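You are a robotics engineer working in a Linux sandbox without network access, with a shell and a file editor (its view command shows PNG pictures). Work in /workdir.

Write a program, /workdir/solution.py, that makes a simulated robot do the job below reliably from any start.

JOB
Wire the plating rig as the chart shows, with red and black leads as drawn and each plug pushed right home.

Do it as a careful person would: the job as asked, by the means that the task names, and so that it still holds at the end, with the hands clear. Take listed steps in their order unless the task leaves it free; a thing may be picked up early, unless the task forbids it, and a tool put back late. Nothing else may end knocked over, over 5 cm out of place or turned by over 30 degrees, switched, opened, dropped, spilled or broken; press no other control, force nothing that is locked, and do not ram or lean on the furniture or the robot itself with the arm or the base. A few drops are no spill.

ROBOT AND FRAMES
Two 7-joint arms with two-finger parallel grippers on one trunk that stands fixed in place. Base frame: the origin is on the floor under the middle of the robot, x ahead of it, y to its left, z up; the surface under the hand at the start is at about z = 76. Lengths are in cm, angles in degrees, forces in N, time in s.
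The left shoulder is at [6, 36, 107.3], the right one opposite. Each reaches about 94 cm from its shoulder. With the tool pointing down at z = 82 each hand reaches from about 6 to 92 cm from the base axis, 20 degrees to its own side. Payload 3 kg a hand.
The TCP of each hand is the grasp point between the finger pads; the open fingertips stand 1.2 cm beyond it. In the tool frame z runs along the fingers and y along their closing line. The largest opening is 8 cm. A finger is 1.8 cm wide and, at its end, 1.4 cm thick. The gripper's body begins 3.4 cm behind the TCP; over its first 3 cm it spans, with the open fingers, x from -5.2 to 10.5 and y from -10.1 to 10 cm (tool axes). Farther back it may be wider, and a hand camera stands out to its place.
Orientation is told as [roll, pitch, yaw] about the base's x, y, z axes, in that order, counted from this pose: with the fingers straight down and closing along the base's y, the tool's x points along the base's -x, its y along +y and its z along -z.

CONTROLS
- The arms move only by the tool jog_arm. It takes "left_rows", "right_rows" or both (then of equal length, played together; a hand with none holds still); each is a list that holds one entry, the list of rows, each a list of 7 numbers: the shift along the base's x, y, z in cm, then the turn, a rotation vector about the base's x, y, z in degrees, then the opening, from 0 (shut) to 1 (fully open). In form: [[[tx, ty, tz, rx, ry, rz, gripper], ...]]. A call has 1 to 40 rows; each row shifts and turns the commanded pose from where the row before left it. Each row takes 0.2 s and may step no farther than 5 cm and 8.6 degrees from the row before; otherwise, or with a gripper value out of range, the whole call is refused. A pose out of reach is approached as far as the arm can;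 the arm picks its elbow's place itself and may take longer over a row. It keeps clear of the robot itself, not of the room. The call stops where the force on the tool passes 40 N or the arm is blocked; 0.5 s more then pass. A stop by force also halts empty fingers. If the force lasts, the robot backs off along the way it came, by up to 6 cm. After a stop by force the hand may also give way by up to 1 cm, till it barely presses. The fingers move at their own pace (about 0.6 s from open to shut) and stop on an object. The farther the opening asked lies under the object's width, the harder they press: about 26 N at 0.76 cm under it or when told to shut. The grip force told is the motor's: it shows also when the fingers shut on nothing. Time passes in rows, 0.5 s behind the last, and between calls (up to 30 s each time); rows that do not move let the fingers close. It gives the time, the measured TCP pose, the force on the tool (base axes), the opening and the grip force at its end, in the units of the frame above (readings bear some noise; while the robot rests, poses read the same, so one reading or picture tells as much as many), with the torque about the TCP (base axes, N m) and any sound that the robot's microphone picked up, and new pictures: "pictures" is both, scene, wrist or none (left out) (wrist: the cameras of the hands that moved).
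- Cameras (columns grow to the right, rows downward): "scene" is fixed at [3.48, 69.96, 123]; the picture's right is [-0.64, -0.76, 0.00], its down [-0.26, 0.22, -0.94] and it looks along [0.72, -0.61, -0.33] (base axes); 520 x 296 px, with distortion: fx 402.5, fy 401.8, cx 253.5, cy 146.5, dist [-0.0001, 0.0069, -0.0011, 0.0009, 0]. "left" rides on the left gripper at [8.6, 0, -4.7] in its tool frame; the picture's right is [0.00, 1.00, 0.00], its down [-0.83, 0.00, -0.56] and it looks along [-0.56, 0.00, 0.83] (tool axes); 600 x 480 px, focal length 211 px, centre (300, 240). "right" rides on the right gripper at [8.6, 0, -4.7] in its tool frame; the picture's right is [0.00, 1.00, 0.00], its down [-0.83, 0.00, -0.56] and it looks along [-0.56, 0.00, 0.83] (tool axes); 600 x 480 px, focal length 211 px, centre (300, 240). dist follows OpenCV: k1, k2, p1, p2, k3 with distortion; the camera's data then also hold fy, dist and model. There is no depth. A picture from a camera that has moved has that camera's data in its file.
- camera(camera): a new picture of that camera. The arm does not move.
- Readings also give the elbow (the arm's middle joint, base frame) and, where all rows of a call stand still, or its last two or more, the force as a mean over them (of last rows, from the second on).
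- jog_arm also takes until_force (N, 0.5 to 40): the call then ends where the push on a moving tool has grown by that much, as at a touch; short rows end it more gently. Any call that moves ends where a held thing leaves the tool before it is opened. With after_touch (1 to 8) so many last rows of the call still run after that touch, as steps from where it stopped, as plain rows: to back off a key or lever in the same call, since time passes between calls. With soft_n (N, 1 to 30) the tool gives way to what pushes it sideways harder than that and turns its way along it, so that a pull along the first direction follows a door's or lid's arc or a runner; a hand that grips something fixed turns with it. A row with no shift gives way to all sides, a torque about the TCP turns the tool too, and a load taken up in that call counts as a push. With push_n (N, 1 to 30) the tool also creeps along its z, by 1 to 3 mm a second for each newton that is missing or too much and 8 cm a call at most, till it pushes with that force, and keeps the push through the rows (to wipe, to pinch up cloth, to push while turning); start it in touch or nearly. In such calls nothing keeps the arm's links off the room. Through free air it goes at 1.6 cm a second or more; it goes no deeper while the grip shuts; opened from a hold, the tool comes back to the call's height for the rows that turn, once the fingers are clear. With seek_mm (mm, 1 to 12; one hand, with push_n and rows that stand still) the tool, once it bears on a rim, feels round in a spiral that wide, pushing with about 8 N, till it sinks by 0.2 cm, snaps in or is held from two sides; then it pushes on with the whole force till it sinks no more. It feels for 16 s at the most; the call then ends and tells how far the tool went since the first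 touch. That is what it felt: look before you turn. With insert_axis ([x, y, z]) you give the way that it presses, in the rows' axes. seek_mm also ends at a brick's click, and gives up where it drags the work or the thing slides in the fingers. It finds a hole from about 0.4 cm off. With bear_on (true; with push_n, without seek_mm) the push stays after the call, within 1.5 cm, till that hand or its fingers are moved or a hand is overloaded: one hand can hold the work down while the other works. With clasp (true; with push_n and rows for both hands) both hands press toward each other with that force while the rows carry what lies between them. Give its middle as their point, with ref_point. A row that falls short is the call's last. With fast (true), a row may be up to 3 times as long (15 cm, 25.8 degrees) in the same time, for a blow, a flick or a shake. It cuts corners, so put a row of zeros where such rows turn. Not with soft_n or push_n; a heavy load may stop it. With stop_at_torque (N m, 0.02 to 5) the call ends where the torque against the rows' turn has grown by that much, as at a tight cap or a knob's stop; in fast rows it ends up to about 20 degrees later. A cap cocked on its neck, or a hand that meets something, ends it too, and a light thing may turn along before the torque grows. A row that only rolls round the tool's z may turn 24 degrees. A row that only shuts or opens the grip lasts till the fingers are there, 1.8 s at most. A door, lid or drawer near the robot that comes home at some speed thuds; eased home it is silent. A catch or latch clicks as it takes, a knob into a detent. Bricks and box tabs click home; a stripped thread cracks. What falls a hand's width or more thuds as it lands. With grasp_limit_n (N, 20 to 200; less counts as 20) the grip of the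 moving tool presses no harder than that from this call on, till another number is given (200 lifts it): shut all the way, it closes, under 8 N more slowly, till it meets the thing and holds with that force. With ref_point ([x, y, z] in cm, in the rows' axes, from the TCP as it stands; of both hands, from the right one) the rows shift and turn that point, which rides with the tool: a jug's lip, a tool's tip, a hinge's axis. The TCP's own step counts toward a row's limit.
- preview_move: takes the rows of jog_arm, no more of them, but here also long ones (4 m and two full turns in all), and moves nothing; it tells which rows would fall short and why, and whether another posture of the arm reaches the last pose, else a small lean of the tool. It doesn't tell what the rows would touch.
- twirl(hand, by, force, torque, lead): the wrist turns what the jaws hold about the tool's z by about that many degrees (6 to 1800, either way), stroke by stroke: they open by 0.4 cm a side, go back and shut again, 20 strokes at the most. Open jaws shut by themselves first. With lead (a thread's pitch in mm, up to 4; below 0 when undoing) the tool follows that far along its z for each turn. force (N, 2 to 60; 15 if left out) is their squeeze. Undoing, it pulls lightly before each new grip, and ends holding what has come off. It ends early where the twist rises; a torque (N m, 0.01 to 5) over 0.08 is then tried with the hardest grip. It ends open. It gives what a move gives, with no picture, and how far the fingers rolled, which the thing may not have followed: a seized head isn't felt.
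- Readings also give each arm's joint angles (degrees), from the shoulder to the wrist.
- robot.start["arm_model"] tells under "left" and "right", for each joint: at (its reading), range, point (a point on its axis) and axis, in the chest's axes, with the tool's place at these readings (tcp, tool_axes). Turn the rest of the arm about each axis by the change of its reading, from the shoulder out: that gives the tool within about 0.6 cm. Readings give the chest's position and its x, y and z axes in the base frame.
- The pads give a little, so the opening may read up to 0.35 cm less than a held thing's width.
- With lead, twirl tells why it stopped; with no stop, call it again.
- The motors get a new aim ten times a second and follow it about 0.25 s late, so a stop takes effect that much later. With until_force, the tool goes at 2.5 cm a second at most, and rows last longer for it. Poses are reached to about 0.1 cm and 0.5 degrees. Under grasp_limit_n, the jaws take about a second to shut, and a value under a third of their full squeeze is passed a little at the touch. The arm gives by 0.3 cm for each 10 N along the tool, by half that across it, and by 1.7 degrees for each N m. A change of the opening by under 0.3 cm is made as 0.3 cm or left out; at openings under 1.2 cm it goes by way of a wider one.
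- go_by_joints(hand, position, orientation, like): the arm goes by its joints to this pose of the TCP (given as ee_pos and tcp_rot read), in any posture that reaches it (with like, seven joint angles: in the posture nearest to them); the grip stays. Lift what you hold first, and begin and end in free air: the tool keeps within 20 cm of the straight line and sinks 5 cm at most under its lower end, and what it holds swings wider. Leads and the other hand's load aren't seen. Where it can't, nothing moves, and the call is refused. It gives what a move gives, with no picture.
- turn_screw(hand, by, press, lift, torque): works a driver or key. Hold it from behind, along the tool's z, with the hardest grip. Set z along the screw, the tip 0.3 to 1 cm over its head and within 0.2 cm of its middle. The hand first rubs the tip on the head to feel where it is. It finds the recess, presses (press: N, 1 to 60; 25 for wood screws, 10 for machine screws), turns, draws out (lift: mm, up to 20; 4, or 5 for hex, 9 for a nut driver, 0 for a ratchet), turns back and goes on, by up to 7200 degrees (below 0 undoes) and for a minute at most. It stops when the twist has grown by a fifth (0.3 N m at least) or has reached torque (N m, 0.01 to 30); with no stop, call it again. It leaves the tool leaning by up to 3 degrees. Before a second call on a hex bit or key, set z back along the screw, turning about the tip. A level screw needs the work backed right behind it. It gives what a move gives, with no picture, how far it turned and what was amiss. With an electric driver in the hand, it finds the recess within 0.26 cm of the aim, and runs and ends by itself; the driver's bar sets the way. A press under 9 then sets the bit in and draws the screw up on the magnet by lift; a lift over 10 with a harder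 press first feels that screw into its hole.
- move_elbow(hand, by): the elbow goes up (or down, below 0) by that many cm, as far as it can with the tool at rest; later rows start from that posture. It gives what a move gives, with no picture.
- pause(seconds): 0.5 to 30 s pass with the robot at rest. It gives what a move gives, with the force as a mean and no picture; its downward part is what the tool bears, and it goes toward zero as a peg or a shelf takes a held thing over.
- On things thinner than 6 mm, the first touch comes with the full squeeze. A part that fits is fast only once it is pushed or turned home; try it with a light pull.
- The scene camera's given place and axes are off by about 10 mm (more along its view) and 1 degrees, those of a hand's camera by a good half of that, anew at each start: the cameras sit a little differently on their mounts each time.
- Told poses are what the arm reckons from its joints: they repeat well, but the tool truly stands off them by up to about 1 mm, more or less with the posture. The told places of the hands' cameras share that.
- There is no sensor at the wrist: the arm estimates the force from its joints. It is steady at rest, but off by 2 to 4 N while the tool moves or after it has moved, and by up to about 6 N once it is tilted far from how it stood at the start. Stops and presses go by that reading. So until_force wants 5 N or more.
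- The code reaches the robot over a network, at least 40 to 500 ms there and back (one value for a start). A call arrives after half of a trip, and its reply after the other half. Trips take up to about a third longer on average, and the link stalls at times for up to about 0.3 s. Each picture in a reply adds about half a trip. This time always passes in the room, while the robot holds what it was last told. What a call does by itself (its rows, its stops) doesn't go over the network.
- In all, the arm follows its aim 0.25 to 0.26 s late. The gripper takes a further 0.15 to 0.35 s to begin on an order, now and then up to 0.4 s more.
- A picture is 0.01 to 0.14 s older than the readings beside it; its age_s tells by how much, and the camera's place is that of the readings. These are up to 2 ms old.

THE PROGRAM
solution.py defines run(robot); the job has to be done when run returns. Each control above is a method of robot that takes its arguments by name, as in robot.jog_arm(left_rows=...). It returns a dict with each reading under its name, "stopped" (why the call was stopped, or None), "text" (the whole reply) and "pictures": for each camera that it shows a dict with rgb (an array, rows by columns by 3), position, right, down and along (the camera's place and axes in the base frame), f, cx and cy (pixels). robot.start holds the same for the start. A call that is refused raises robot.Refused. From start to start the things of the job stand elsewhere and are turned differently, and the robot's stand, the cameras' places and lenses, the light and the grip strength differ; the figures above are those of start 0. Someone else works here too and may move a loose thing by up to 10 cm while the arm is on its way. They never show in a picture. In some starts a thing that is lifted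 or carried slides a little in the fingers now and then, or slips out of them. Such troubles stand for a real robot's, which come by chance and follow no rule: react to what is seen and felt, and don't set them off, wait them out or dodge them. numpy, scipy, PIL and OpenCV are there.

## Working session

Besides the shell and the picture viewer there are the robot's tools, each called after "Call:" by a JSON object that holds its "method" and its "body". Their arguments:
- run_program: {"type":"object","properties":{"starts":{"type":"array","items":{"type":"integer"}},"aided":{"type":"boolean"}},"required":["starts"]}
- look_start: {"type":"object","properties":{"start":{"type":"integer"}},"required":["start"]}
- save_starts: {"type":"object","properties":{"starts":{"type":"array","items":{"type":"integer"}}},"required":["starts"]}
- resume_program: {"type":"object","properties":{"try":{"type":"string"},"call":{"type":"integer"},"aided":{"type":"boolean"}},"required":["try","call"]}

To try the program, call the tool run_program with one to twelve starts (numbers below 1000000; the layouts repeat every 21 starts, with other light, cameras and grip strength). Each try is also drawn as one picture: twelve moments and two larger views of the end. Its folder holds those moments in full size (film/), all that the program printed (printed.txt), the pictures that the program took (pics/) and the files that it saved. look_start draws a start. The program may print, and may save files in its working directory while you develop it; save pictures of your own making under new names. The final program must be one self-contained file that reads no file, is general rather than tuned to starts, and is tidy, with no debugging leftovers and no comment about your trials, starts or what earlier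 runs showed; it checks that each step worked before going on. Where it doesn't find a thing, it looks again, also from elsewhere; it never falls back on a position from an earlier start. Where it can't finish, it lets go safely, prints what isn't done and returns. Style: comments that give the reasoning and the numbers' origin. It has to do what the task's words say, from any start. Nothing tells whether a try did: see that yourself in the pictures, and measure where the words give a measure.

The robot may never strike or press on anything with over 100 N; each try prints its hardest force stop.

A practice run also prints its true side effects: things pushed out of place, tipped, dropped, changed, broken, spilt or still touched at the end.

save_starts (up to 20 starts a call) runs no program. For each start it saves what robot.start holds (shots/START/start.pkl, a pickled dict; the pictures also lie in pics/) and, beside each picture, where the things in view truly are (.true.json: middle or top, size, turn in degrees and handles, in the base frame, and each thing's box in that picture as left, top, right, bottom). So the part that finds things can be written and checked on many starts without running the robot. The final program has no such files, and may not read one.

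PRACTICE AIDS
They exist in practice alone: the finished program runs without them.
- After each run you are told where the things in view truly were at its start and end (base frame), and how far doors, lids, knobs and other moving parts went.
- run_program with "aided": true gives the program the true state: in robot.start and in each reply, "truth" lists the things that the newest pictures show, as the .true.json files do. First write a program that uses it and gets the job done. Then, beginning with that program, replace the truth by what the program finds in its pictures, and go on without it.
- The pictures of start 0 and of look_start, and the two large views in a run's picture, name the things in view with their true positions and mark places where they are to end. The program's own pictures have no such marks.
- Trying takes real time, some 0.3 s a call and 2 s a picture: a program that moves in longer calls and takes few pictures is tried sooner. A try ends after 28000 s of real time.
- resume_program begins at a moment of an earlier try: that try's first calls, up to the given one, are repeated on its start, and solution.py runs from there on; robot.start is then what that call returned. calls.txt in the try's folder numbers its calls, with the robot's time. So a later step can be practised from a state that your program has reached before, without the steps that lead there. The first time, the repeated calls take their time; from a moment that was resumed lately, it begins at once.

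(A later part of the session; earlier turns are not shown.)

```bash
cd /workdir && ls && ls dev src && wc -l src/* && cat dev/mk.sh && cat dev/dbg.py
```

```text
dev
pics
runs
shots
solution.py
src
src_v1
src_v2
start0
dev:
a.png
all.py
b.png
ba0.py
base.py
c.png
callno.py
cu.py
dbg.py
e1.py
e10.py
e2.py
e3.py
e4.py
e5.py
e6.py
e7.py
e8.py
e9.py
face.py
fc.py
feat.pkl
feat.py
feat2.py
gp.py
gp2.py
ins.py
lay.py
lib.py
map0.py
mk.sh
mont.py
plugtest0.py
reach.py
res.py
rigtest.py
sv.py
sv2.py
sv3.py
sv4.py
top.py
trk.py
trk2.py
x0.pkl

src:
p0_head.py
p1_hand.py
p2_rig.py
p3_leads.py
p4_grips.py
p5_job.py
   88 src/p0_head.py
  193 src/p1_hand.py
  132 src/p2_rig.py
  245 src/p3_leads.py
   82 src/p4_grips.py
  579 src/p5_job.py
 1319 total
#!/bin/bash
cd /workdir; cat src/p*.py $@ > solution.py; python3 -m py_compile solution.py && rm -rf __pycache__


# ---- development wrapper
import pickle as _pk, time as _tm
_LOG=[]
_look0=Hand.look
def _look(self):
    r=self.robot.camera(camera=self.side)
    p=Picture(self, r["pictures"][self.side])
    _LOG.append(dict(side=self.side,data=dict(p.data),tcp=p.tcp,tool=p.tool,width=p.width,mount=self.mount.copy(),origin=self.frame.origin.copy(),yaw=self.frame.yaw,truth=r.get('truth'),clock=r.get('clock'),call=len(_CALLS),rgb=p.data['rgb'],tag=str(len(_CALLS))))
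    _CALLS.append('look %s #%d'%(self.side,len(_LOG)-1))
    return p
Hand.look=_look
_CALLS=[]
_jog0=Hand._jog
def _jog(self,rows,**o):
    o0=dict(o)
    s=_jog0(self,rows,**o); r=self.reading
    snd=[r['heard']] if r.get('heard') else []
    if r.get('truth') and self.opening==0 and self.width>.8:
        T=[self.frame.from_base(np.array(t['centre'])) for t in r['truth'] if t['name'].endswith('plug')]
        if T:
            c=min(T,key=lambda c:np.linalg.norm(c-self.pose[:3])); d=c-self.pose[:3]; y=self.pose[3]
            if np.linalg.norm(d)<5: snd.append('inhand %.2f %.2f %.2f'%(d@heading(y),d@heading(y+90),d[2]))
    s0=s and s.replace('the force on the tool','F')[:75]
    _CALLS.append('%s n%d %s -> %s w%.2f F%s t%.1f %s %s'%(self.side,len(rows),o0,np.round(self.pose,2).tolist(),self.width,r[self.side+'_force'],r['clock'],s0 or '',snd or ''))
    return s
Hand._jog=_jog
_print=print
def print(*a):
    _CALLS.append('## '+' '.join(map(str,a))); 
    if str(a[0]).startswith(('RESULT','not done','done')): _print(*a)
_run0=run
def run(robot):
    _p=robot.pause
    def pause(**k):
        _CALLS.append('pause'); return _p(**k)
    robot.pause=pause
    try: _run0(robot)
    finally:
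        for l in _LOG: l.pop('rgb')
        _print('troubles',sum('## trouble' in c for c in _CALLS),'rakes',sum('## raking' in c for c in _CALLS),'relays',sum('## handing' in c for c in _CALLS),'snaps',sum("['snap" in c for c in _CALLS),'thuds',sum('thud' in c for c in _CALLS),'repush',sum('## pushing again' in c for c in _CALLS))
        _pk.dump(_LOG,open('log.pkl','wb')); open('trace.txt','w').write('\n'.join(_CALLS)+'\n')
```

```bash
cd /workdir && cat src/p0_head.py src/p1_hand.py
```

```text
"""Wire the plating rig with five banana leads, as its chart shows.

Plan
  1. Find the rig, and use its ten sockets as a target to calibrate both hand cameras.
  2. Pull the leads out of the strip in front of the rig into lanes on the free bench to its
     left.  The hand is 20 cm wide, so leads close to the rig are first raked away from it.
  3. Make the connections from right to left, fetching one lead at a time.  In this order no
     finished loop of cord comes to lie on a plug that is still to be picked up.
  4. Look at every plug after letting go of it, and at all ten again at the end.

Lengths are in cm, angles in degrees, forces in N.  Unless told otherwise, places are in the
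rig's frame: origin on the bench under the middle of the instruments' fronts, x into the
sockets, y to the left, z up.  A hand's pose is (x, y, z, yaw, lean): the fingers point down,
lean forward by `lean`, and `yaw` is the way in which a plug held between them points.
"""
import cv2
import numpy as np
from scipy.optimize import least_squares
from scipy.spatial.transform import Rotation

# The rig.  Its sizes were triangulated from hand-camera pictures.
SOCKET_NAMES = ["SWITCH BOX OUT", "SWITCH BOX IN", "POWER SUPPLY PLUS", "POWER SUPPLY MINUS",
                "AMMETER IN", "AMMETER OUT", "RHEOSTAT OUT", "RHEOSTAT IN",
                "TANK ANODE", "TANK CATHODE"]
SOCKET_COLOURS = ["red", "red", "red", "black", "red", "red", "black", "black", "red", "black"]
SOCKET_Z = 3.72
SOCKETS = np.array([[0, y, SOCKET_Z] for y in
                    (26.7, 22.1, 15.2, 10.6, 3.4, -1.2, -6.8, -11.4, -19.57, -24.17)])
RING_RADIUS = 0.9
RIG_HALF_LENGTH = 30.0
BENCH_EDGE = -20.0
# What the hand must keep off, as (x from, y from, y to, top): the board, the five instruments,
# the toggle switch, the rheostat's knob, the tank's rods, and the chart and clutter behind.
OBSTACLES = [(-0.4, -30.0, 30.0, 0.7),
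             (0.0, 20.2, 28.5, 6.8), (0.0, 7.2, 18.6, 8.8), (0.0, -3.2, 5.5, 9.8),
             (0.0, -13.1, -4.9, 6.8), (0.0, -28.6, -14.7, 6.8),
             (2.0, 22.0, 27.0, 9.5), (1.8, -11.5, -6.5, 9.0), (0.9, -28.6, -14.7, 10.2),
             (9.5, -200.0, 200.0, 30.0)]

# A plug, along its axis from its middle: strain relief, body, brass pin.
PLUG_TAIL, BODY_REAR, BODY_FRONT, PIN_TIP = -2.9, -1.9, 1.3, 2.9
PLUG_RADIUS, CORD_RADIUS, CORD_LENGTH = 0.65, 0.22, 35.0

FULL_OPENING = 8.0
TOOL_DOWN = np.diag([-1.0, 1.0, -1.0])     # the tool's axes at zero roll, pitch and yaw


class Trouble(Exception):
    """A step did not work; the caller may look again and retry."""


def turn_z(angle):
    return Rotation.from_euler("z", angle, degrees=True).as_matrix()


def tool_axes(yaw, lean):
    return Rotation.from_euler("yz", [-lean, yaw], degrees=True).as_matrix() @ TOOL_DOWN


def heading(yaw):
    """Level unit vector(s) for yaw angle(s)."""
    yaw = np.radians(yaw)
    return np.stack([np.cos(yaw), np.sin(yaw), np.zeros_like(yaw)], -1)


def wrap(angle):
    return (angle + 180.0) % 360.0 - 180.0


def unit(v):
    return v / np.linalg.norm(v, axis=-1, keepdims=True)


class Frame:
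    """Where the rig stands in the robot's base frame."""

    def __init__(self):
        self.place(np.zeros(3), 0.0)

    def place(self, origin, yaw):
        self.origin, self.yaw, self.axes = np.array(origin, float), float(yaw), turn_z(yaw)

    def to_base(self, points):
        return points @ self.axes.T + self.origin

    def from_base(self, points):
        return (points - self.origin) @ self.axes


# --------------------------------------------------------------------------------------------
# Hands and their pictures

class Hand:
    """One arm with its gripper and camera, moved in the rig's frame."""

    # From the arm model: shoulder to wrist with the arm stretched, the wrist's offset from the
    # last joint's axis, and how far the TCP lies along that axis.
    STRETCH, WRIST_OFFSET, TOOL_LENGTH = 71.9, 8.8, 20.7

    def __init__(self, robot, side, frame):
        self.robot, self.side, self.frame = robot, side, frame
        self.sign = 1 if side == "left" else -1
        model = robot.start["arm_model"][side]
        self.shoulder = (np.array(robot.start["chest position"])
                         + np.array(model["point"][0]) @ np.array(robot.start["chest axes"]))
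        self.roll_range = model["range"][6]
        self.reading = robot.start
        self.opening = self.width
        # The camera's true seat: shift (cm) and turn (rad) in its own axes, focal length ratio.
        self.mount = np.zeros(7)
        self.height_error = 0.0     # what the arm reckons too high, as felt on the bench
        self.snapped = False        # whether a plug was heard to snap home

    @property
    def width(self):
        return self.reading[self.side + "_grip_width"]

    @property
    def pose(self):
        _, pitch, yaw = self.reading[self.side + "_tcp_rot"]
        place = self.frame.from_base(np.array(self.reading[self.side + "_ee_pos"]))
        return np.array([*place[:2], place[2] - self.height_error, wrap(yaw - self.frame.yaw), -pitch])

    @property
    def axes(self):
        """The tool's measured axes (columns), with what little roll it has."""
        turn = Rotation.from_euler("xyz", self.reading[self.side + "_tcp_rot"], degrees=True)
        return self.frame.axes.T @ turn.as_matrix() @ TOOL_DOWN

    def reach_margin(self, pose):
        """Spare reach at a pose in cm; 10 degrees to the wrist's stop count as 1 cm."""
        axes = self.frame.axes @ tool_axes(*pose[3:])
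        hub = self.frame.to_base(np.array(pose[:3])) - self.TOOL_LENGTH * axes[:, 2]
        back = self.shoulder - hub
        across = unit(back - (back @ axes[:, 2]) * axes[:, 2])
        stretch = np.linalg.norm(back - self.WRIST_OFFSET * across)
        roll = self.sign * np.degrees(np.arctan2(across @ axes[:, 1], across @ axes[:, 0]))
        return min(self.STRETCH - stretch, (self.roll_range[1] - roll) / 10,
                   (roll - self.roll_range[0]) / 10)

    def move(self, *poses, opening=None, step=4.5, turn=8.0, touch=None):
        """Go through the poses in straight lines, `step` cm or `turn` degrees a row.

        With `touch` (N) the move ends where it meets that force, and True is returned then.
        Any other stop raises Trouble.
        """
        if opening is not None:
            self.opening = opening
        last, axes, rows = self.pose, self.axes, []
        for goal in np.array(poses, float):
            way = goal - last
            count = max(np.linalg.norm(way[:3]) / step, np.linalg.norm(way[3:]) / turn, 1)
            count = int(np.ceil(count))
            for i in range(1, count + 1):
                next_axes = tool_axes(*(last + way * i / count)[3:])
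                spin = Rotation.from_matrix(next_axes @ axes.T).as_rotvec(degrees=True)
                rows.append([*(self.frame.axes @ way[:3] / count), *(self.frame.axes @ spin)])
                axes = next_axes
            last = goal
        for first in range(0, len(rows), 40):
            stopped = self._jog(rows[first:first + 40], **({"until_force": touch} if touch else {}))
            if stopped and touch:
                return True
            if stopped:
                raise Trouble(f"the {self.side} hand {stopped}")
        if np.linalg.norm(self.pose[:3] - last[:3]) > 1.0:
            raise Trouble(f"the {self.side} hand fell short of its goal")
        return False

    def shift(self, x=0.0, y=0.0, z=0.0, **options):
        return self.move(self.pose + [x, y, z, 0, 0], **options)

    def grip(self, opening):
        """Set the fingers and give them time; returns the width that they stop at."""
        self.opening = opening
        self._jog([[0.0] * 6] * 3)
        return self.width

    def seek(self, radius_mm, force):
        """Feel round for a hole while pushing along the rig's x."""
        self._jog([[0.0] * 6] * 3, seek_mm=radius_mm, push_n=force,
                  insert_axis=[*map(float, self.frame.axes[:, 0])])

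    def thrust(self, x):
        """Aim briskly at a place farther along the rig's x, then ease off; returns the force.

        The arm is a spring of about 33 N/cm, so the aim limits both the force and how far the
        rig can be shoved.  Aiming 1 mm up keeps the leaning hand from bearing down on the pin.
        """
        if self._jog([[*(self.frame.axes @ [x - self.pose[0], 0, 0.1]), 0, 0, 0], [0.0] * 6]):
            return np.inf
        force = -np.dot(self.reading[self.side + "_force"], self.frame.axes[:, 0])
        self._jog([[*(self.frame.axes @ [min(self.pose[0] - x + 0.1, 0), 0, -0.1]), 0, 0, 0]])
        return force

    def _jog(self, rows, **options):
        opening = float(np.clip(self.opening / FULL_OPENING, 0, 1))
        options[self.side + "_rows"] = [[[*map(float, row), opening] for row in rows]]
        try:
            self.reading = self.robot.jog_arm(pictures="none", **options)
        except self.robot.Refused as refusal:
            raise Trouble(f"a move was refused: {refusal}")
        self.snapped |= "snap" in str(self.reading.get("heard"))
        return self.reading["stopped"]

    def look(self):
        return Picture(self, self.robot.camera(camera=self.side)["pictures"][self.side])


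class Picture:
    """A hand camera's picture, which can be sampled at places in the rig's frame."""

    def __init__(self, hand, data):
        self.hand, self.frame, self.data = hand, hand.frame, data
        self.rgb = np.asarray(data["rgb"], np.float32)
        self.told_axes = np.array([data["right"], data["down"], data["along"]], float).T
        self.tcp = self.frame.to_base(hand.pose[:3])
        self.tool, self.width = self.frame.axes @ hand.axes, hand.width

    def camera(self):
        """The camera's place and axes in the base frame, corrected for its true seat."""
        mount = self.hand.mount
        return (np.array(self.data["position"]) + self.told_axes @ mount[:3],
                self.told_axes @ Rotation.from_rotvec(mount[3:6]).as_matrix())

    @property
    def eye(self):
        return self.frame.from_base(self.camera()[0])

    def project_base(self, points):
        place, axes = self.camera()
        seen = (points - place) @ axes
        scale = self.data["f"] * (1 + self.hand.mount[6]) / np.maximum(seen[..., 2:], 1e-3)
        return seen[..., :2] * scale + [self.data["cx"], self.data["cy"]]

    def project(self, points):
        return self.project_base(self.frame.to_base(points))

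    def unhidden(self):
        """1 where the picture shows the room, 0 where it shows the hand itself."""
        mask = np.ones(self.rgb.shape[:2], np.float32)
        half = self.width / 2
        # Each finger's outline with 2 mm to spare, and the underside of the hand's body.
        parts = [[(x, side * (half + y), z) for x in (-1.2, 1.2)
                  for y, z in ((-0.2, 1.4), (1.7, 1.4), (-0.2, -3.6), (3.0, -3.6))]
                 for side in (-1, 1)]
        parts.append([(x, y, z) for x in (2.6,) for y in (-12, 12) for z in (-3.2, -7.0)])
        for corners in parts:
            pixels = self.project_base(np.array(corners) @ self.tool.T + self.tcp)
            cv2.fillConvexPoly(mask, cv2.convexHull(np.int32(np.round(pixels))), 0)
        return mask

    def sample(self, points):
        """Colours at a 2-D array of places, and whether each of them is in view."""
        pixels = self.project(points)
        return pick(self.rgb, pixels), pick(self.unhidden(), pixels, outside=0) > 0.99


def pick(image, pixels, outside=None):
    """Interpolate an image at a 2-D array of (column, row) places."""
    pixels = np.clip(pixels, -1e4, 1e4).astype(np.float32)
    border = cv2.BORDER_REPLICATE if outside is None else cv2.BORDER_CONSTANT
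    return cv2.remap(image, pixels, None, cv2.INTER_LINEAR, borderMode=border,
                     borderValue=outside or 0)


def redness(rgb):
    """About 0.6 on the red plastic in any light, and 0 or less on grey, yellow, green or blue."""
    return (rgb[..., 0] - rgb[..., 1:].max(-1)) / (rgb.max(-1) + 12)


def peak(scores, within=True):
    """Where a 2-D array is largest, to a fraction of a cell; None if that is no true summit."""
    row, column = np.unravel_index(np.where(within, scores, -np.inf).argmax(), scores.shape)
    if not (0 < row < scores.shape[0] - 1 and 0 < column < scores.shape[1] - 1):
        return None
    lines = scores[row - 1:row + 2, column], scores[row, column - 1:column + 2]
    if np.max(lines) > scores[row, column]:
        return None
    return np.array([row, column]) + [(a - c) / (2 * (a - 2 * b + c) - 1e-9) for a, b, c in lines]
```

```bash
cd /workdir && sed -n 1,330p src/p5_job.py
```

```text
# --------------------------------------------------------------------------------------------
# The job

# The chart's five leads, as the sockets that they join; the right-hand one is plugged first.
CHART = [(9, 7), (8, 5), (6, 3), (4, 0), (2, 1)]
# The lanes, as where a lead's left plug is laid.  They leave room for a finger between them,
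# and end in steps, so that no two plugs lie side by side.
LANES = [(-15.0, 86.0), (-11.2, 82.5), (-7.4, 79.0), (-3.6, 75.5)]
LEAD_SPAN = CORD_LENGTH - 2 * PLUG_TAIL     # between the plugs' middles of a straight lead
TOW_Z = 34.5            # held this high, a lead touches the bench with its far pin's tip alone
# How a towed lead is lowered, as (cm still to go, height): its far plug is drawn on all the way.
TOW_DESCENT = [(28.0, TOW_Z), (21.0, 31.5), (15.0, 27.5), (9.5, 22.5), (4.5, 15.5), (1.5, CARRY_Z)]
WORK_X = -11.2          # the nearest to the rig that the hand fits at any yaw, with 6 mm to spare
BENCH_HEIGHT = 76.0     # as told; only where the search begins


class Job:
    def __init__(self, robot):
        self.robot, self.frame = robot, Frame()
        self.left, self.right = self.hands = [Hand(robot, side, self.frame)
                                              for side in ("left", "right")]
        self.filled = set()     # sockets that were seen to hold a plug
        self.misses = []        # places where a try at a plug has failed
        self.laid = None        # where the plug in work was just laid down
        self.used_lanes = []
        self.labels = None      # set once the cameras are calibrated

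    # ---- Getting about and looking

    def park(self, hand):
        """Lift a hand and take it out to its own side, away from the bench."""
        rest = np.array([*self.frame.from_base(np.array([48.0, 52.0 * hand.sign, 108.0])), 0, 0])
        if np.linalg.norm(hand.pose[:3] - rest[:3]) > 3:
            hand.move(at_height(hand.pose, max(hand.pose[2], FLY_Z + 3)), rest)

    def fly(self, hand, pose, opening=PICK_OPENING):
        """Take an empty hand to a pose by a way above the rig, with the other one parked."""
        self.park(self.right if hand is self.left else self.left)
        way = [at_height(p, FLY_Z) for p in (hand.pose, pose) if p[2] < FLY_Z - 0.5]
        hand.move(*way, pose, opening=opening)

    def look_from(self, y, *stances):
        """A picture from the first stance near y that the nearer hand, or else the other, reaches.

        A stance is a left hand's pose with its y counted from there; the right hand mirrors it.
        """
        for hand in sorted(self.hands, key=lambda hand: abs(hand.pose[1] - y) + hand.pose[2]):
            for stance in stances:
                pose = np.array(stance) * [1, hand.sign, 1, hand.sign, 1] + [0, y, 0, 0, 0]
                if hand.reach_margin(pose) > 1.0:
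                    self.fly(hand, pose)
                    picture = hand.look()
                    if self.filled:
                        self.labels.follow(picture)
                    return picture
        raise Trouble("no hand reaches the place to look from")

    def survey(self, y, attempt=0):
        """The bench for 30 cm on both sides of y; later attempts look from elsewhere."""
        y += (0, 7, -7)[attempt % 3]
        z = (22.0, 27.0)[attempt // 3 % 2]
        picture = self.look_from(y, (-7, 0, z, 0, 0), (-10, 0, z, 0, 0), (-13, 0, z, 0, 5))
        return BenchView(picture, ((BENCH_EDGE - 1, 9), (y - 40, y + 40)), 0.125)

    def loose_plugs(self, views):
        """The plugs in these views, each from the one that shows it best."""
        plugs = [plug for view in views for plug in view.plugs(self.filled)]
        plugs.sort(key=lambda plug: abs(plug.middle[1] - plug.view.eye[1]) / 50 - plug.score)
        return [plug for i, plug in enumerate(plugs) if not any(
            other.view is not plug.view and other.colour == plug.colour
            and np.linalg.norm(other.middle - plug.middle) < 1.5 for other in plugs[:i])]

    def trouble_with(self, plug):
        """A rating of how hard a plug will be to take, in cm of detour that it is worth."""
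        return (2 * crowding(plug) + 6 * min(plug.view.covered(plug), 1.0) + 30 * max(1.05 - plug.score, 0)
                + sum(5 for place in self.misses if np.linalg.norm(place - plug.middle) < 2.5))

    # ---- Setting up

    def locate_rig(self):
        """Find the rig in the first pictures, or else from other places; returns the pictures."""
        pictures = [Picture(hand, self.robot.start["pictures"][hand.side]) for hand in self.hands]
        for x, y, z, lean in [(58, 18, 104, 0), (52, 30, 112, 10), (60, 26, 100, 5), (0, 0, 0, 0)]:
            found = find_rig(pictures, BENCH_HEIGHT)
            if found:
                self.frame.place(*found)
                for search in (4.0, 2.0, 1.0):
                    sightings = [(picture, find_sockets(picture, search)) for picture in pictures]
                    if sum(len(sockets) for _, sockets in sightings) < 4:
                        break
                    adjust(self.frame, self.hands, sightings)
                else:
                    return pictures
            if z:
                self.frame.place(np.zeros(3), 0.0)
                for hand in self.hands:
                    hand.mount = np.zeros(7)
                    hand.move([x, y * hand.sign, z, 0, lean])
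                pictures = [hand.look() for hand in self.hands]
        raise Trouble("the rig is not to be seen")

    def calibrate(self):
        """Fix the rig and the cameras' seats from views at different heights, yaws and leans."""
        pictures = self.locate_rig()
        sightings = [(picture, find_sockets(picture, 1.0)) for picture in pictures]
        for hand in (self.right, self.left):
            for x, y, z, yaw, lean in [(-10, 18, 22, 0, -10), (-11, 10, 14, 40, 0),
                                       (-9, 14, 9, 0, 20), (-10, 18, 15, -40, 0)]:
                self.fly(hand, np.array([x, y * hand.sign, z, yaw * hand.sign, lean]))
                pictures.append(hand.look())
                sightings.append((pictures[-1], find_sockets(pictures[-1], 2.0)))
                adjust(self.frame, self.hands, sightings)
        sightings = [(picture, find_sockets(picture, 0.6)) for picture in pictures]
        miss = adjust(self.frame, self.hands, sightings)
        count = sum(len(sockets) for _, sockets in sightings)
        if count < 20 or miss > 1.0:
            raise Trouble("the cameras do not agree on where the sockets are")
        self.labels = Labels(pictures[2:])
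        for hand in (self.right, self.left):
            self.feel_bench(hand)
        print(f"rig at {np.round(self.frame.origin, 2)}, yaw {self.frame.yaw:.2f}; "
              f"{count} sightings, {miss:.2f} px", [round(h.height_error, 2) for h in self.hands])

    def feel_bench(self, hand):
        """The cameras give the bench's height to 2 mm; a grasp needs it to 1 mm."""
        for x, y in ((-12, 44), (-6, 48), (-16, 50)):
            pose = np.array([x, y * hand.sign, fingertip_drop(PLUG_LEAN), 0, PLUG_LEAN])
            self.fly(hand, pose + [0, 0, 1.8, 0, 0])
            touched = hand.move(pose - [0, 0, 0.7, 0, 0], step=0.15, touch=6)
            error = hand.pose[2] - pose[2]
            hand.move(at_height(pose, FLY_Z))
            if touched and abs(error) < 0.33:
                hand.height_error = error
                return

    # ---- Handling one plug

    def grips(self, middle, yaw):
        """The grips by which a plug lying there can be taken, the best for plugging in first."""
        found = []
        for lean, backwards in ((PLUG_LEAN, False), (0.0, False), (0.0, True)):
            for skew in (0.0, -15.0, 15.0):
                grips = [Grip(hand, lean, backwards, skew) for hand in self.hands]
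                pose = grips[0].taking_pose(middle, yaw)
                grips = [grip for grip in grips if grip.reaches(pose)]
                if grips and fits(pose, self.filled):
                    found += sorted(grips, key=lambda grip: -grip.hand.reach_margin(pose))
        return found

    def lower(self, hand, pose):
        """Go gently down to a pose on the bench; returns how far above it something is in the way."""
        hand.move(pose + [0, 0, 1.6, 0, 0], step=2.5)
        hand.move(pose, step=0.25, touch=6)
        return hand.pose[2] - pose[2]

    def look_closer(self, grip, plug):
        """The hand's pose for a grip, from a new picture taken right above it."""
        self.fly(grip.hand, at_height(grip.taking_pose(plug.middle, plug.yaw), FLY_Z))
        view = BenchView(grip.hand.look(), [(c - 8, c + 8) for c in plug.middle[:2]], 0.08)
        for seen in view.plugs(self.filled):
            apart = seen.middle - plug.middle
            if (seen.colour == plug.colour and abs(wrap(seen.yaw - plug.yaw)) < 25
                    and np.linalg.norm(apart) < 1.5 and abs(apart @ heading(plug.yaw + 90)) < 0.9):
                pose = grip.taking_pose(seen.middle, seen.yaw)
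                if not fits(pose, self.filled, margin=0.2):
                    raise Trouble(f"the {plug} lies too near the rig")
                return seen, pose
        raise Trouble(f"the {plug} is no longer there")

    def take(self, grip, plug):
        """Grasp a plug and lift it."""
        hand = grip.hand
        self.misses.append(plug.middle)
        for _ in range(3):
            plug, pose = self.look_closer(grip, plug)
            hand.move(at_height(pose, CARRY_Z))
            if self.lower(hand, pose) < 0.2:
                break
            # A finger stands on a neighbouring lead.  Opening under light pressure rolls it aside.
            hand.shift(z=-0.12)
            hand.grip(PICK_OPENING + 3.0)
            hand.shift(z=2.0)
        else:
            raise Trouble(f"there is no room for the fingers beside the {plug}")
        width = hand.grip(0.0)
        # The pads give by 1 to 2 mm.  A cord that is caught along with the plug adds 2 mm.
        if not 1.0 < width < 1.28:
            hand.grip(PICK_OPENING)
            raise Trouble(f"the fingers shut to {width} cm on the {plug}")
        self.misses.pop()
        grip.rise = hand.pose[2] - PLUG_RADIUS
        self.carry(hand, at_height(hand.pose, CARRY_Z), step=2.0)

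    def carry(self, hand, *poses, step=3.0):
        hand.move(*poses, step=step, turn=6.0)
        if hand.width < 0.8:
            raise Trouble("the plug slipped out of the fingers")

    def draw_to(self, grip, goal):
        """Carry a plug to above a pose.

        A lead that is pulled to the right comes out along its own line, so that it brushes no
        neighbour.  Its plug is turned only at the very end: the stiff cord bows out behind a
        turned plug, and would push the free end off the bench if that went on along the way.
        """
        hand, goal = grip.hand, at_height(goal, CARRY_Z)
        x, y, _, yaw, lean = hand.pose
        way = []
        if y > goal[1] + 4 and wrap(yaw + 180 * grip.backwards) < 0:
            if y > goal[1] + 24:
                way.append([x, goal[1] + 22, CARRY_Z, yaw, lean])
            way.append([goal[0], goal[1] + 2, CARRY_Z, yaw, lean])
        self.carry(hand, *[pose for pose in way if hand.reach_margin(pose) > 0.5], goal)

    def put_down(self, hand, pose):
        self.carry(hand, pose + [0, 0, 1.5, 0, 0], step=2.5)
        hand.move(pose + [0, 0, 0.15, 0, 0], step=0.3, touch=6)
        hand.grip(PICK_OPENING)
        hand.move(at_height(hand.pose, FLY_Z))

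    def rake(self, plug):
        """Draw a plug away from the rig by its cord, with the shut fingertips as a hook."""
        best = None
        for back, point in enumerate(plug.view.cord(plug, 12)):
            for behind in (2.0, 1.6, 1.25):
                for lean in (10.0, 20.0, 28.0):
                    # The fingertips' middle lies 1.2 cm beyond the TCP.
                    tips = point + [behind, 0, 0]
                    pose = np.array([tips[0] - 1.2 * np.sin(np.radians(lean)), tips[1],
                                     fingertip_drop(lean) + 0.12, 0, lean])
                    hand = max(self.hands, key=lambda hand: hand.reach_margin(pose)
                               - 0.5 * abs(hand.pose[1] - pose[1]))
                    if hand.reach_margin(pose) < 0.5:
                        hand = self.right if hand is self.left else self.left
                    if hand.reach_margin(pose) < 0.5 or not fits(pose, self.filled, SHUT_HAND, 0.25):
                        continue
                    cost = (10 * plug.view.clutter(tips, 90.0, np.linspace(-1.5, 1.5, 9),
                                                   np.linspace(-0.95, 0.95, 11))
                            + 0.4 * abs(back - 1) - behind + lean / 30)
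                    if best is None or cost < best[0]:
                        # The cord is taken just clear of the rig; under 2.5 cm it springs back.
                        pull = max(point[0] - (WORK_X - 1.0), 2.5) + behind - 1.1
                        best = cost, hand, pose, pull
        self.misses.append(plug.middle)
        if best is None or plug.middle[0] < WORK_X - 2:
            raise Trouble(f"the hand does not get at the {plug}")
        _, hand, pose, pull = best
        self.fly(hand, at_height(pose, FLY_Z), opening=0.0)
        self.lower(hand, pose)
        hand.shift(x=-min(pull, pose[0] - WORK_X + 2.5), step=1.2)
        hand.move(hand.pose + [0.5, 0, 1, 0, 0], at_height(hand.pose, FLY_Z))
        self.misses.pop()

    def recover(self, trouble):
        """Report a trouble, set down whatever is held, and lift both hands."""
        print("trouble:", trouble)
        self.laid = None
        for hand in self.hands:
            try:
                if hand.opening == 0 and hand.width > 0.8:
                    pose = hand.pose
                    pose[0], pose[2] = min(pose[0], WORK_X), fingertip_drop(pose[4]) + 0.3
                    self.carry(hand, at_height(pose, max(hand.pose[2], 3.0)), step=1.5)
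                    self.put_down(hand, pose)
            except Trouble as further:
                print("trouble:", further)
            if hand.pose[2] < FLY_Z - 0.5:
                try:
                    hand.grip(max(hand.opening, PICK_OPENING if hand.width > 0.3 else 0.0))
                    hand.move(at_height(hand.pose, FLY_Z), step=2.0)
                except Trouble as further:
                    print("trouble:", further)

    # ---- Clearing the strip in front of the rig

    def ways_to_lane(self, plug, lane):
        """The (grip, end pose) pairs by which the left hand can lay a lead's left plug in a lane."""
        ways = []
        for grip in self.grips(plug.middle, plug.yaw):
            if grip.hand is self.left and not grip.lean:
                # Tilting the fingers outward gains 7 cm of reach; the plug then drops by 7 mm.
                tilts = np.array([[0, 0, 0, 0, 0], [0, 0, 0.7, 0, -20 if grip.backwards else 20]])
                ends = (grip.pose([lane[0], y, PLUG_RADIUS], 90.0) + tilt
                        for y in np.arange(lane[1], 63.0, -1.0) for tilt in tilts)
                end = next((end for end in ends if grip.reaches(end)), None)
                if end is not None:
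                    ways.append((grip, end))
        return ways

    def tow(self, hand, cord, end):
        """Peel the held lead off the bench and draw it to above a pose, its far tip trailing.

        A plug that slides flat on the bench hooks into other plugs and takes their leads along,
        and one that hangs free swings.  Tilted up on its tip it does neither.
        """
        top = np.array([np.clip(cord[-1, 0], -13, -6), cord[-1, 1] + 12, TOW_Z, end[3], 0])
        entry = np.array([max(end[0], -13), top[1] + 8, *top[2:]])
        for pose in (top, entry):
            while hand.reach_margin(pose) < 1 and pose[1] < 40:
                pose[1] += 1
        self.carry(hand, at_height(0.7 * hand.pose + 0.3 * top, 25.0), top, step=2.5)
        self.carry(hand, entry, step=1.0)
        self.robot.pause(seconds=2.0)
        way = [np.array([end[0], end[1] - to_go, z, end[3], end[4] * (1 - to_go / TOW_DESCENT[0][0])])
               for to_go, z in TOW_DESCENT]
        self.carry(hand, *way, step=1.2)

    def stow(self, heads, view):
        """Take one of the leads with these left plugs a step toward a lane that `view` shows free.

        Blacks fill the lanes from the bench's edge and reds from the back, so a lead that strays
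        onto its neighbour is mostly the one that is fetched first.
        """
        lanes = sorted(LANES, key=lambda lane: view.clutter(
            [lane[0], 55], 90.0, np.linspace(-8, 8, 17), np.linspace(-1.5, 1.5, 21)))
        lanes = [lane for lane in lanes if lane not in self.used_lanes] or lanes[:1]

        def lane_for(plug):
            return min(lanes) if plug.colour == "black" else max(lanes)

        plug = min(heads, key=lambda plug: plug.middle[0] + self.trouble_with(plug) - 0.5 * plug.view.slant(plug)
                   + (0 if self.ways_to_lane(plug, lane_for(plug)) else 3))
        lane = lane_for(plug)
        ways = self.ways_to_lane(plug, lane)
        if not ways:
            print("raking the", plug)
            self.rake(plug)
            return
```

```bash
cd /workdir && sed -n 331,800p src/p5_job.py
```

```text
        grip, end = max(ways, key=lambda way: (not way[0].skew, way[0].backwards))
        print("laying the", plug, "in the lane at", lane, grip.backwards, grip.skew, np.round(end, 1))
        self.take(grip, plug)
        self.tow(self.left, plug.view.cord(plug, 30), end)
        self.put_down(self.left, end)
        self.used_lanes.append(lane)
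        self.straighten(plug.colour, np.array([lane[0], end[1] - LEAD_SPAN, PLUG_RADIUS]))

    def straighten(self, colour, place):
        """Put the right-hand plug of a lead just stowed in its place, if it has strayed."""
        plugs = [plug for plug in self.survey(40).plugs(self.filled)
                 if plug.colour == colour and plug.yaw < 0]
        plug = min(plugs, key=lambda plug: abs(plug.middle[1] - place[1] - 0.5), default=None)
        print("tail", plug and np.round(plug.middle - place, 1), plug and round(plug.yaw))
        if plug is None or abs(plug.middle[1] - place[1]) > 6 or abs(plug.middle[0] - place[0]) < 1.2:
            return
        for grip in sorted(self.grips(plug.middle, plug.yaw), key=lambda grip: grip.lean):
            pose = grip.pose(place, -90.0)
            if grip.reaches(pose) and fits(pose, self.filled):
                print("straightening")
                self.take(grip, plug)
                self.carry(grip.hand, at_height(pose, CARRY_Z))
                self.put_down(grip.hand, pose)
                return

    # ---- Making the connections

    def begin_lead(self, attempt):
        """One step toward the next connection: stow a lead that is in the way, or fetch one."""
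        # The two connections on the right may be made in either order.
        sockets = [right for right, _ in CHART if right not in self.filled]
        wanted = {SOCKET_COLOURS[k]: k for k in (sockets[:2] if len(sockets) == len(CHART) else sockets[:1])}
        if self.laid is not None:
            plugs = [plug for plug in self.survey(self.laid[1]).plugs(self.filled)
                     if np.linalg.norm(plug.middle[:2] - self.laid) < 12]
        else:
            views = [self.survey(y, attempt) for y in (45.0, 14.0)]
            plugs = self.loose_plugs(views)
            heads = [plug for plug in plugs if plug.middle[1] < 60 and left_hand(plug)]
            print("heads:", ", ".join(f"{p.colour[0]}({p.middle[0]:.1f},{p.middle[1]:.1f}) {p.yaw:.0f} s{p.score:.2f} c{crowding(p):.2f} o{p.view.covered(p):.1f} t{p.view.slant(p):.0f}" for p in heads))
            if attempt < 9 and (len(heads) > 1 or any(plug.colour not in wanted for plug in heads)):
                self.stow(heads, views[0])
                return
            if heads or not self.filled:
                plugs = self.loose_plugs(views + [self.survey(-12.0, attempt)])
        print("ends:", ", ".join(f"{p.colour[0]}({p.middle[0]:.1f},{p.middle[1]:.1f}) {p.yaw:.0f} s{p.score:.2f} c{crowding(p):.2f} o{p.view.covered(p):.1f}" for p in plugs))
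        plugs = [plug for plug in plugs if plug.colour in wanted and (attempt >= 3 or not left_hand(plug))]
        if not plugs:
            self.laid = None
            raise Trouble(f"no loose {' or '.join(wanted)} lead is to be seen")
        # A lead in front of the rig goes first; of those in the lanes, the one nearest the middle.
        plug = min(plugs, key=lambda plug: self.trouble_with(plug) + 2 * crowding(plug) + 20 * left_hand(plug)
                   + min(plug.middle[1], 24) + 0.3 * abs(plug.middle[0] - WORK_X))
        self.used_lanes = [lane for lane in self.used_lanes
                           if plug.middle[1] < 24 or abs(lane[0] - plug.middle[0]) > 1.9]
        self.bring(plug, wanted[plug.colour], None)

    def far_end(self, socket, attempt):
        """The loose plug of the lead that is plugged into a socket."""
        colour = SOCKET_COLOURS[socket]
        last = all(self.filled & set(pair) for pair in CHART if SOCKET_COLOURS[pair[0]] == colour)
        for offset in (18.0, -12.0):
            view = self.survey(SOCKETS[socket, 1] + offset, attempt)
            plugs = [plug for plug in view.plugs(self.filled) if plug.colour == colour
                     and np.linalg.norm(plug.middle - SOCKETS[socket]) < CORD_LENGTH + 8]
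            plug = view.other_end(socket, plugs)
            # With no other lead of its colour left, the cord need not be followed all the way.
            if plug or (last and plugs and plugs[0].score > 1.0):
                return plug or plugs[0]
        raise Trouble(f"the other end of the lead in {SOCKET_NAMES[socket]} is not to be seen")

    def resting_place(self, grip, socket, anchor):
        """Where to lay the held plug so that one of the hands can take it on to its socket.

        That is off the finished cords, and so that the lead lies nearly straight: a loose lead
        is pulled up to its socket, and one that hangs on an `anchor` socket away from that.
        """
        side, wanted = (-1, SOCKETS[socket, 1] + 6) if anchor is None else (1, SOCKETS[anchor, 1] + 30)
        ys = wanted + np.array([0, -2, 2, -4, -6, -8] if anchor is not None else range(0, 36, 2))
        for y in sorted(ys, key=lambda y: any(abs(y - SOCKETS[k, 1]) < 5 for k in self.filled)):
            for yaw in side * np.array([75.0, 60.0, 90.0]):
                middle = np.array([WORK_X, y, PLUG_RADIUS])
                pose = grip.pose(middle, yaw)
                # The cord's spring may turn the plug a little when it is let go.
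                if grip.reaches(pose) and fits(pose, self.filled) and all(
                        any(other.serves(socket) for other in self.grips(middle, turned))
                        for turned in (yaw, side * min(abs(yaw) + 12, 95))):
                    return pose
        return None

    def lay_down(self, grip, place):
        self.draw_to(grip, place)
        self.put_down(grip.hand, place)
        self.laid = place[:2]

    def push_home(self, grip, socket):
        """Push the held plug, whose pin is in the socket, until it snaps home, and let go.

        The socket's spring gives way at 20 to 24 N, 5 mm before the bottom.
        """
        hand, home = grip.hand, grip.socket_pose(socket, 0.0)
        for beyond in (0.4, 0.65, 0.9, 1.15):
            if hand.snapped:
                break
            force = hand.thrust(home[0] + beyond)
            print("pushed to", round(home[0] - hand.pose[0], 2), force, hand.snapped)
            if force > 31:
                break
        hand.grip(PICK_OPENING)
        hand.move(hand.pose + [-1, 0, 3, 0, 0], at_height(hand.pose - [2, 0, 0, 0, 0], FLY_Z), step=2.0)

    def insert(self, grip, socket):
        """Bring the held plug's pin into a socket; returns whether it went in."""
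        hand = grip.hand
        pin = PIN_TIP - BODY_FRONT
        before, home = grip.socket_pose(socket, pin + 0.8), grip.socket_pose(socket, 0.0)
        self.draw_to(grip, before - [0.5, 0, 0, 0, 0])
        self.carry(hand, before, step=1.5)
        self.carry(hand, before)
        hand.snapped = False
        hand.move(home, step=0.25, touch=7)
        print("touch at", round(home[0] - hand.pose[0], 2))
        if home[0] - hand.pose[0] > pin - 0.6:
            hand.seek(5, 9)
            print("seek to", round(home[0] - hand.pose[0], 2))
        if home[0] - hand.pose[0] > pin - 0.6 or hand.width < 0.8:
            self.carry(hand, before - [0.5, 0, 0, 0, 0], step=1.0)
            return False
        self.filled.add(socket)
        self.push_home(grip, socket)
        return True

    def gap(self, socket):
        """Look down on a socket: how far its plug stands out from home, or None for no plug."""
        for side in (0.0, -2.5):
            picture = self.look_from(SOCKETS[socket, 1] + side, (-2, 7.4, 13, 60, 0),
                                     (-4.5, 7.4, 13, 60, 0), (-6, 7.4, 13, 60, 5))
            gap = gap_at(picture, socket)
            print("gap", socket, gap and round(gap, 2))
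            if gap is not None:
                return gap
        return None

    def check(self, socket):
        """Whether a socket holds a plug right home; one that stands out is pushed once more."""
        for pushes in range(3):
            gap = self.gap(socket)
            if gap is None:
                self.filled.discard(socket)
                return False
            # Seated plugs measure 0 within 1.2 mm.
            if gap < 0.17 or pushes == 2:
                return gap < 0.17
            grip = max((Grip(hand) for hand in self.hands),
                       key=lambda grip: grip.hand.reach_margin(grip.socket_pose(socket, 0)))
            pose = grip.socket_pose(socket, gap)
            print("pushing again", socket)
            self.fly(grip.hand, at_height(pose, FLY_Z))
            if self.lower(grip.hand, pose) > 0.3 or grip.hand.grip(0.0) < 0.8:
                grip.hand.grip(PICK_OPENING)
                raise Trouble(f"the plug in {SOCKET_NAMES[socket]} could not be taken again")
            grip.hand.snapped = False
            self.push_home(grip, socket)

    def bring(self, plug, socket, anchor):
        """Take a plug one step toward its socket: rake it, lay it in a better place, or plug it in."""
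        grips = self.grips(plug.middle, plug.yaw)
        fresh = self.laid is not None and np.linalg.norm(self.laid - plug.middle[:2]) < 4
        self.laid = None
        if crowding(plug) > 0.6 and not fresh:
            grips.sort(key=lambda grip: grip.lean)
        else:
            grips.sort(key=lambda grip: not grip.serves(socket))
        for grip in grips:
            place = self.resting_place(grip, socket, anchor)
            if grip.serves(socket):
                print("taking the", plug, round(plug.yaw), grip.hand.side, grip.skew, "to", socket)
                self.take(grip, plug)
                if self.insert(grip, socket):
                    self.check(socket)
                    return
                print("trouble: the pin did not find", SOCKET_NAMES[socket])
                if place is None:
                    raise Trouble("there is no good place to lay the plug down")
                self.carry(grip.hand, at_height(grip.hand.pose, CARRY_Z))
            elif place is None:
                continue
            else:
                print("handing over the", plug, round(plug.yaw), grip.hand.side, grip.skew, np.round(place, 1))
                self.take(grip, plug)
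            self.lay_down(grip, place)
            return
        if grips:
            self.misses.append(plug.middle)
            raise Trouble(f"no hand can take the {plug} to {SOCKET_NAMES[socket]}")
        print("raking the", plug)
        self.rake(plug)

    def wire(self):
        """Make the connections that are missing, one step after each look at the bench."""
        failures, steps = 0, 0
        while len(self.filled) < len(SOCKETS) and steps < (16 if self.filled else 32):
            before = len(self.filled)
            begun = [pair for pair in CHART if len(self.filled & set(pair)) == 1]
            try:
                if begun:
                    anchor, socket = sorted(begun[0], key=lambda socket: socket not in self.filled)
                    self.bring(self.far_end(anchor, failures), socket, anchor)
                else:
                    self.begin_lead(failures)
            except Trouble as trouble:
                failures += 1
                self.recover(trouble)
            steps += 1
            if len(self.filled) > before:
                failures, steps, self.misses = 0, 0, []

    def inspect(self):
        """Look at every plug again; returns the sockets that hold none right home."""
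        good = set()
        for socket in sorted(self.filled):
            try:
                if self.check(socket):
                    good.add(socket)
            except Trouble as trouble:
                self.recover(trouble)
        return sorted(set(range(len(SOCKETS))) - good)


def run(robot):
    job, wanting = Job(robot), range(len(SOCKETS))
    try:
        job.calibrate()
        for _ in range(3):
            job.wire()
            wanting = job.inspect()
            if not wanting:
                break
    except Trouble as trouble:
        job.recover(trouble)
    for hand in job.hands:
        try:
            job.park(hand)
        except Trouble as trouble:
            job.recover(trouble)
    if wanting:
        print("not done: no plug is right home in", ", ".join(SOCKET_NAMES[k] for k in wanting))
    else:
        print("done: all five leads are plugged in as the chart shows")
```

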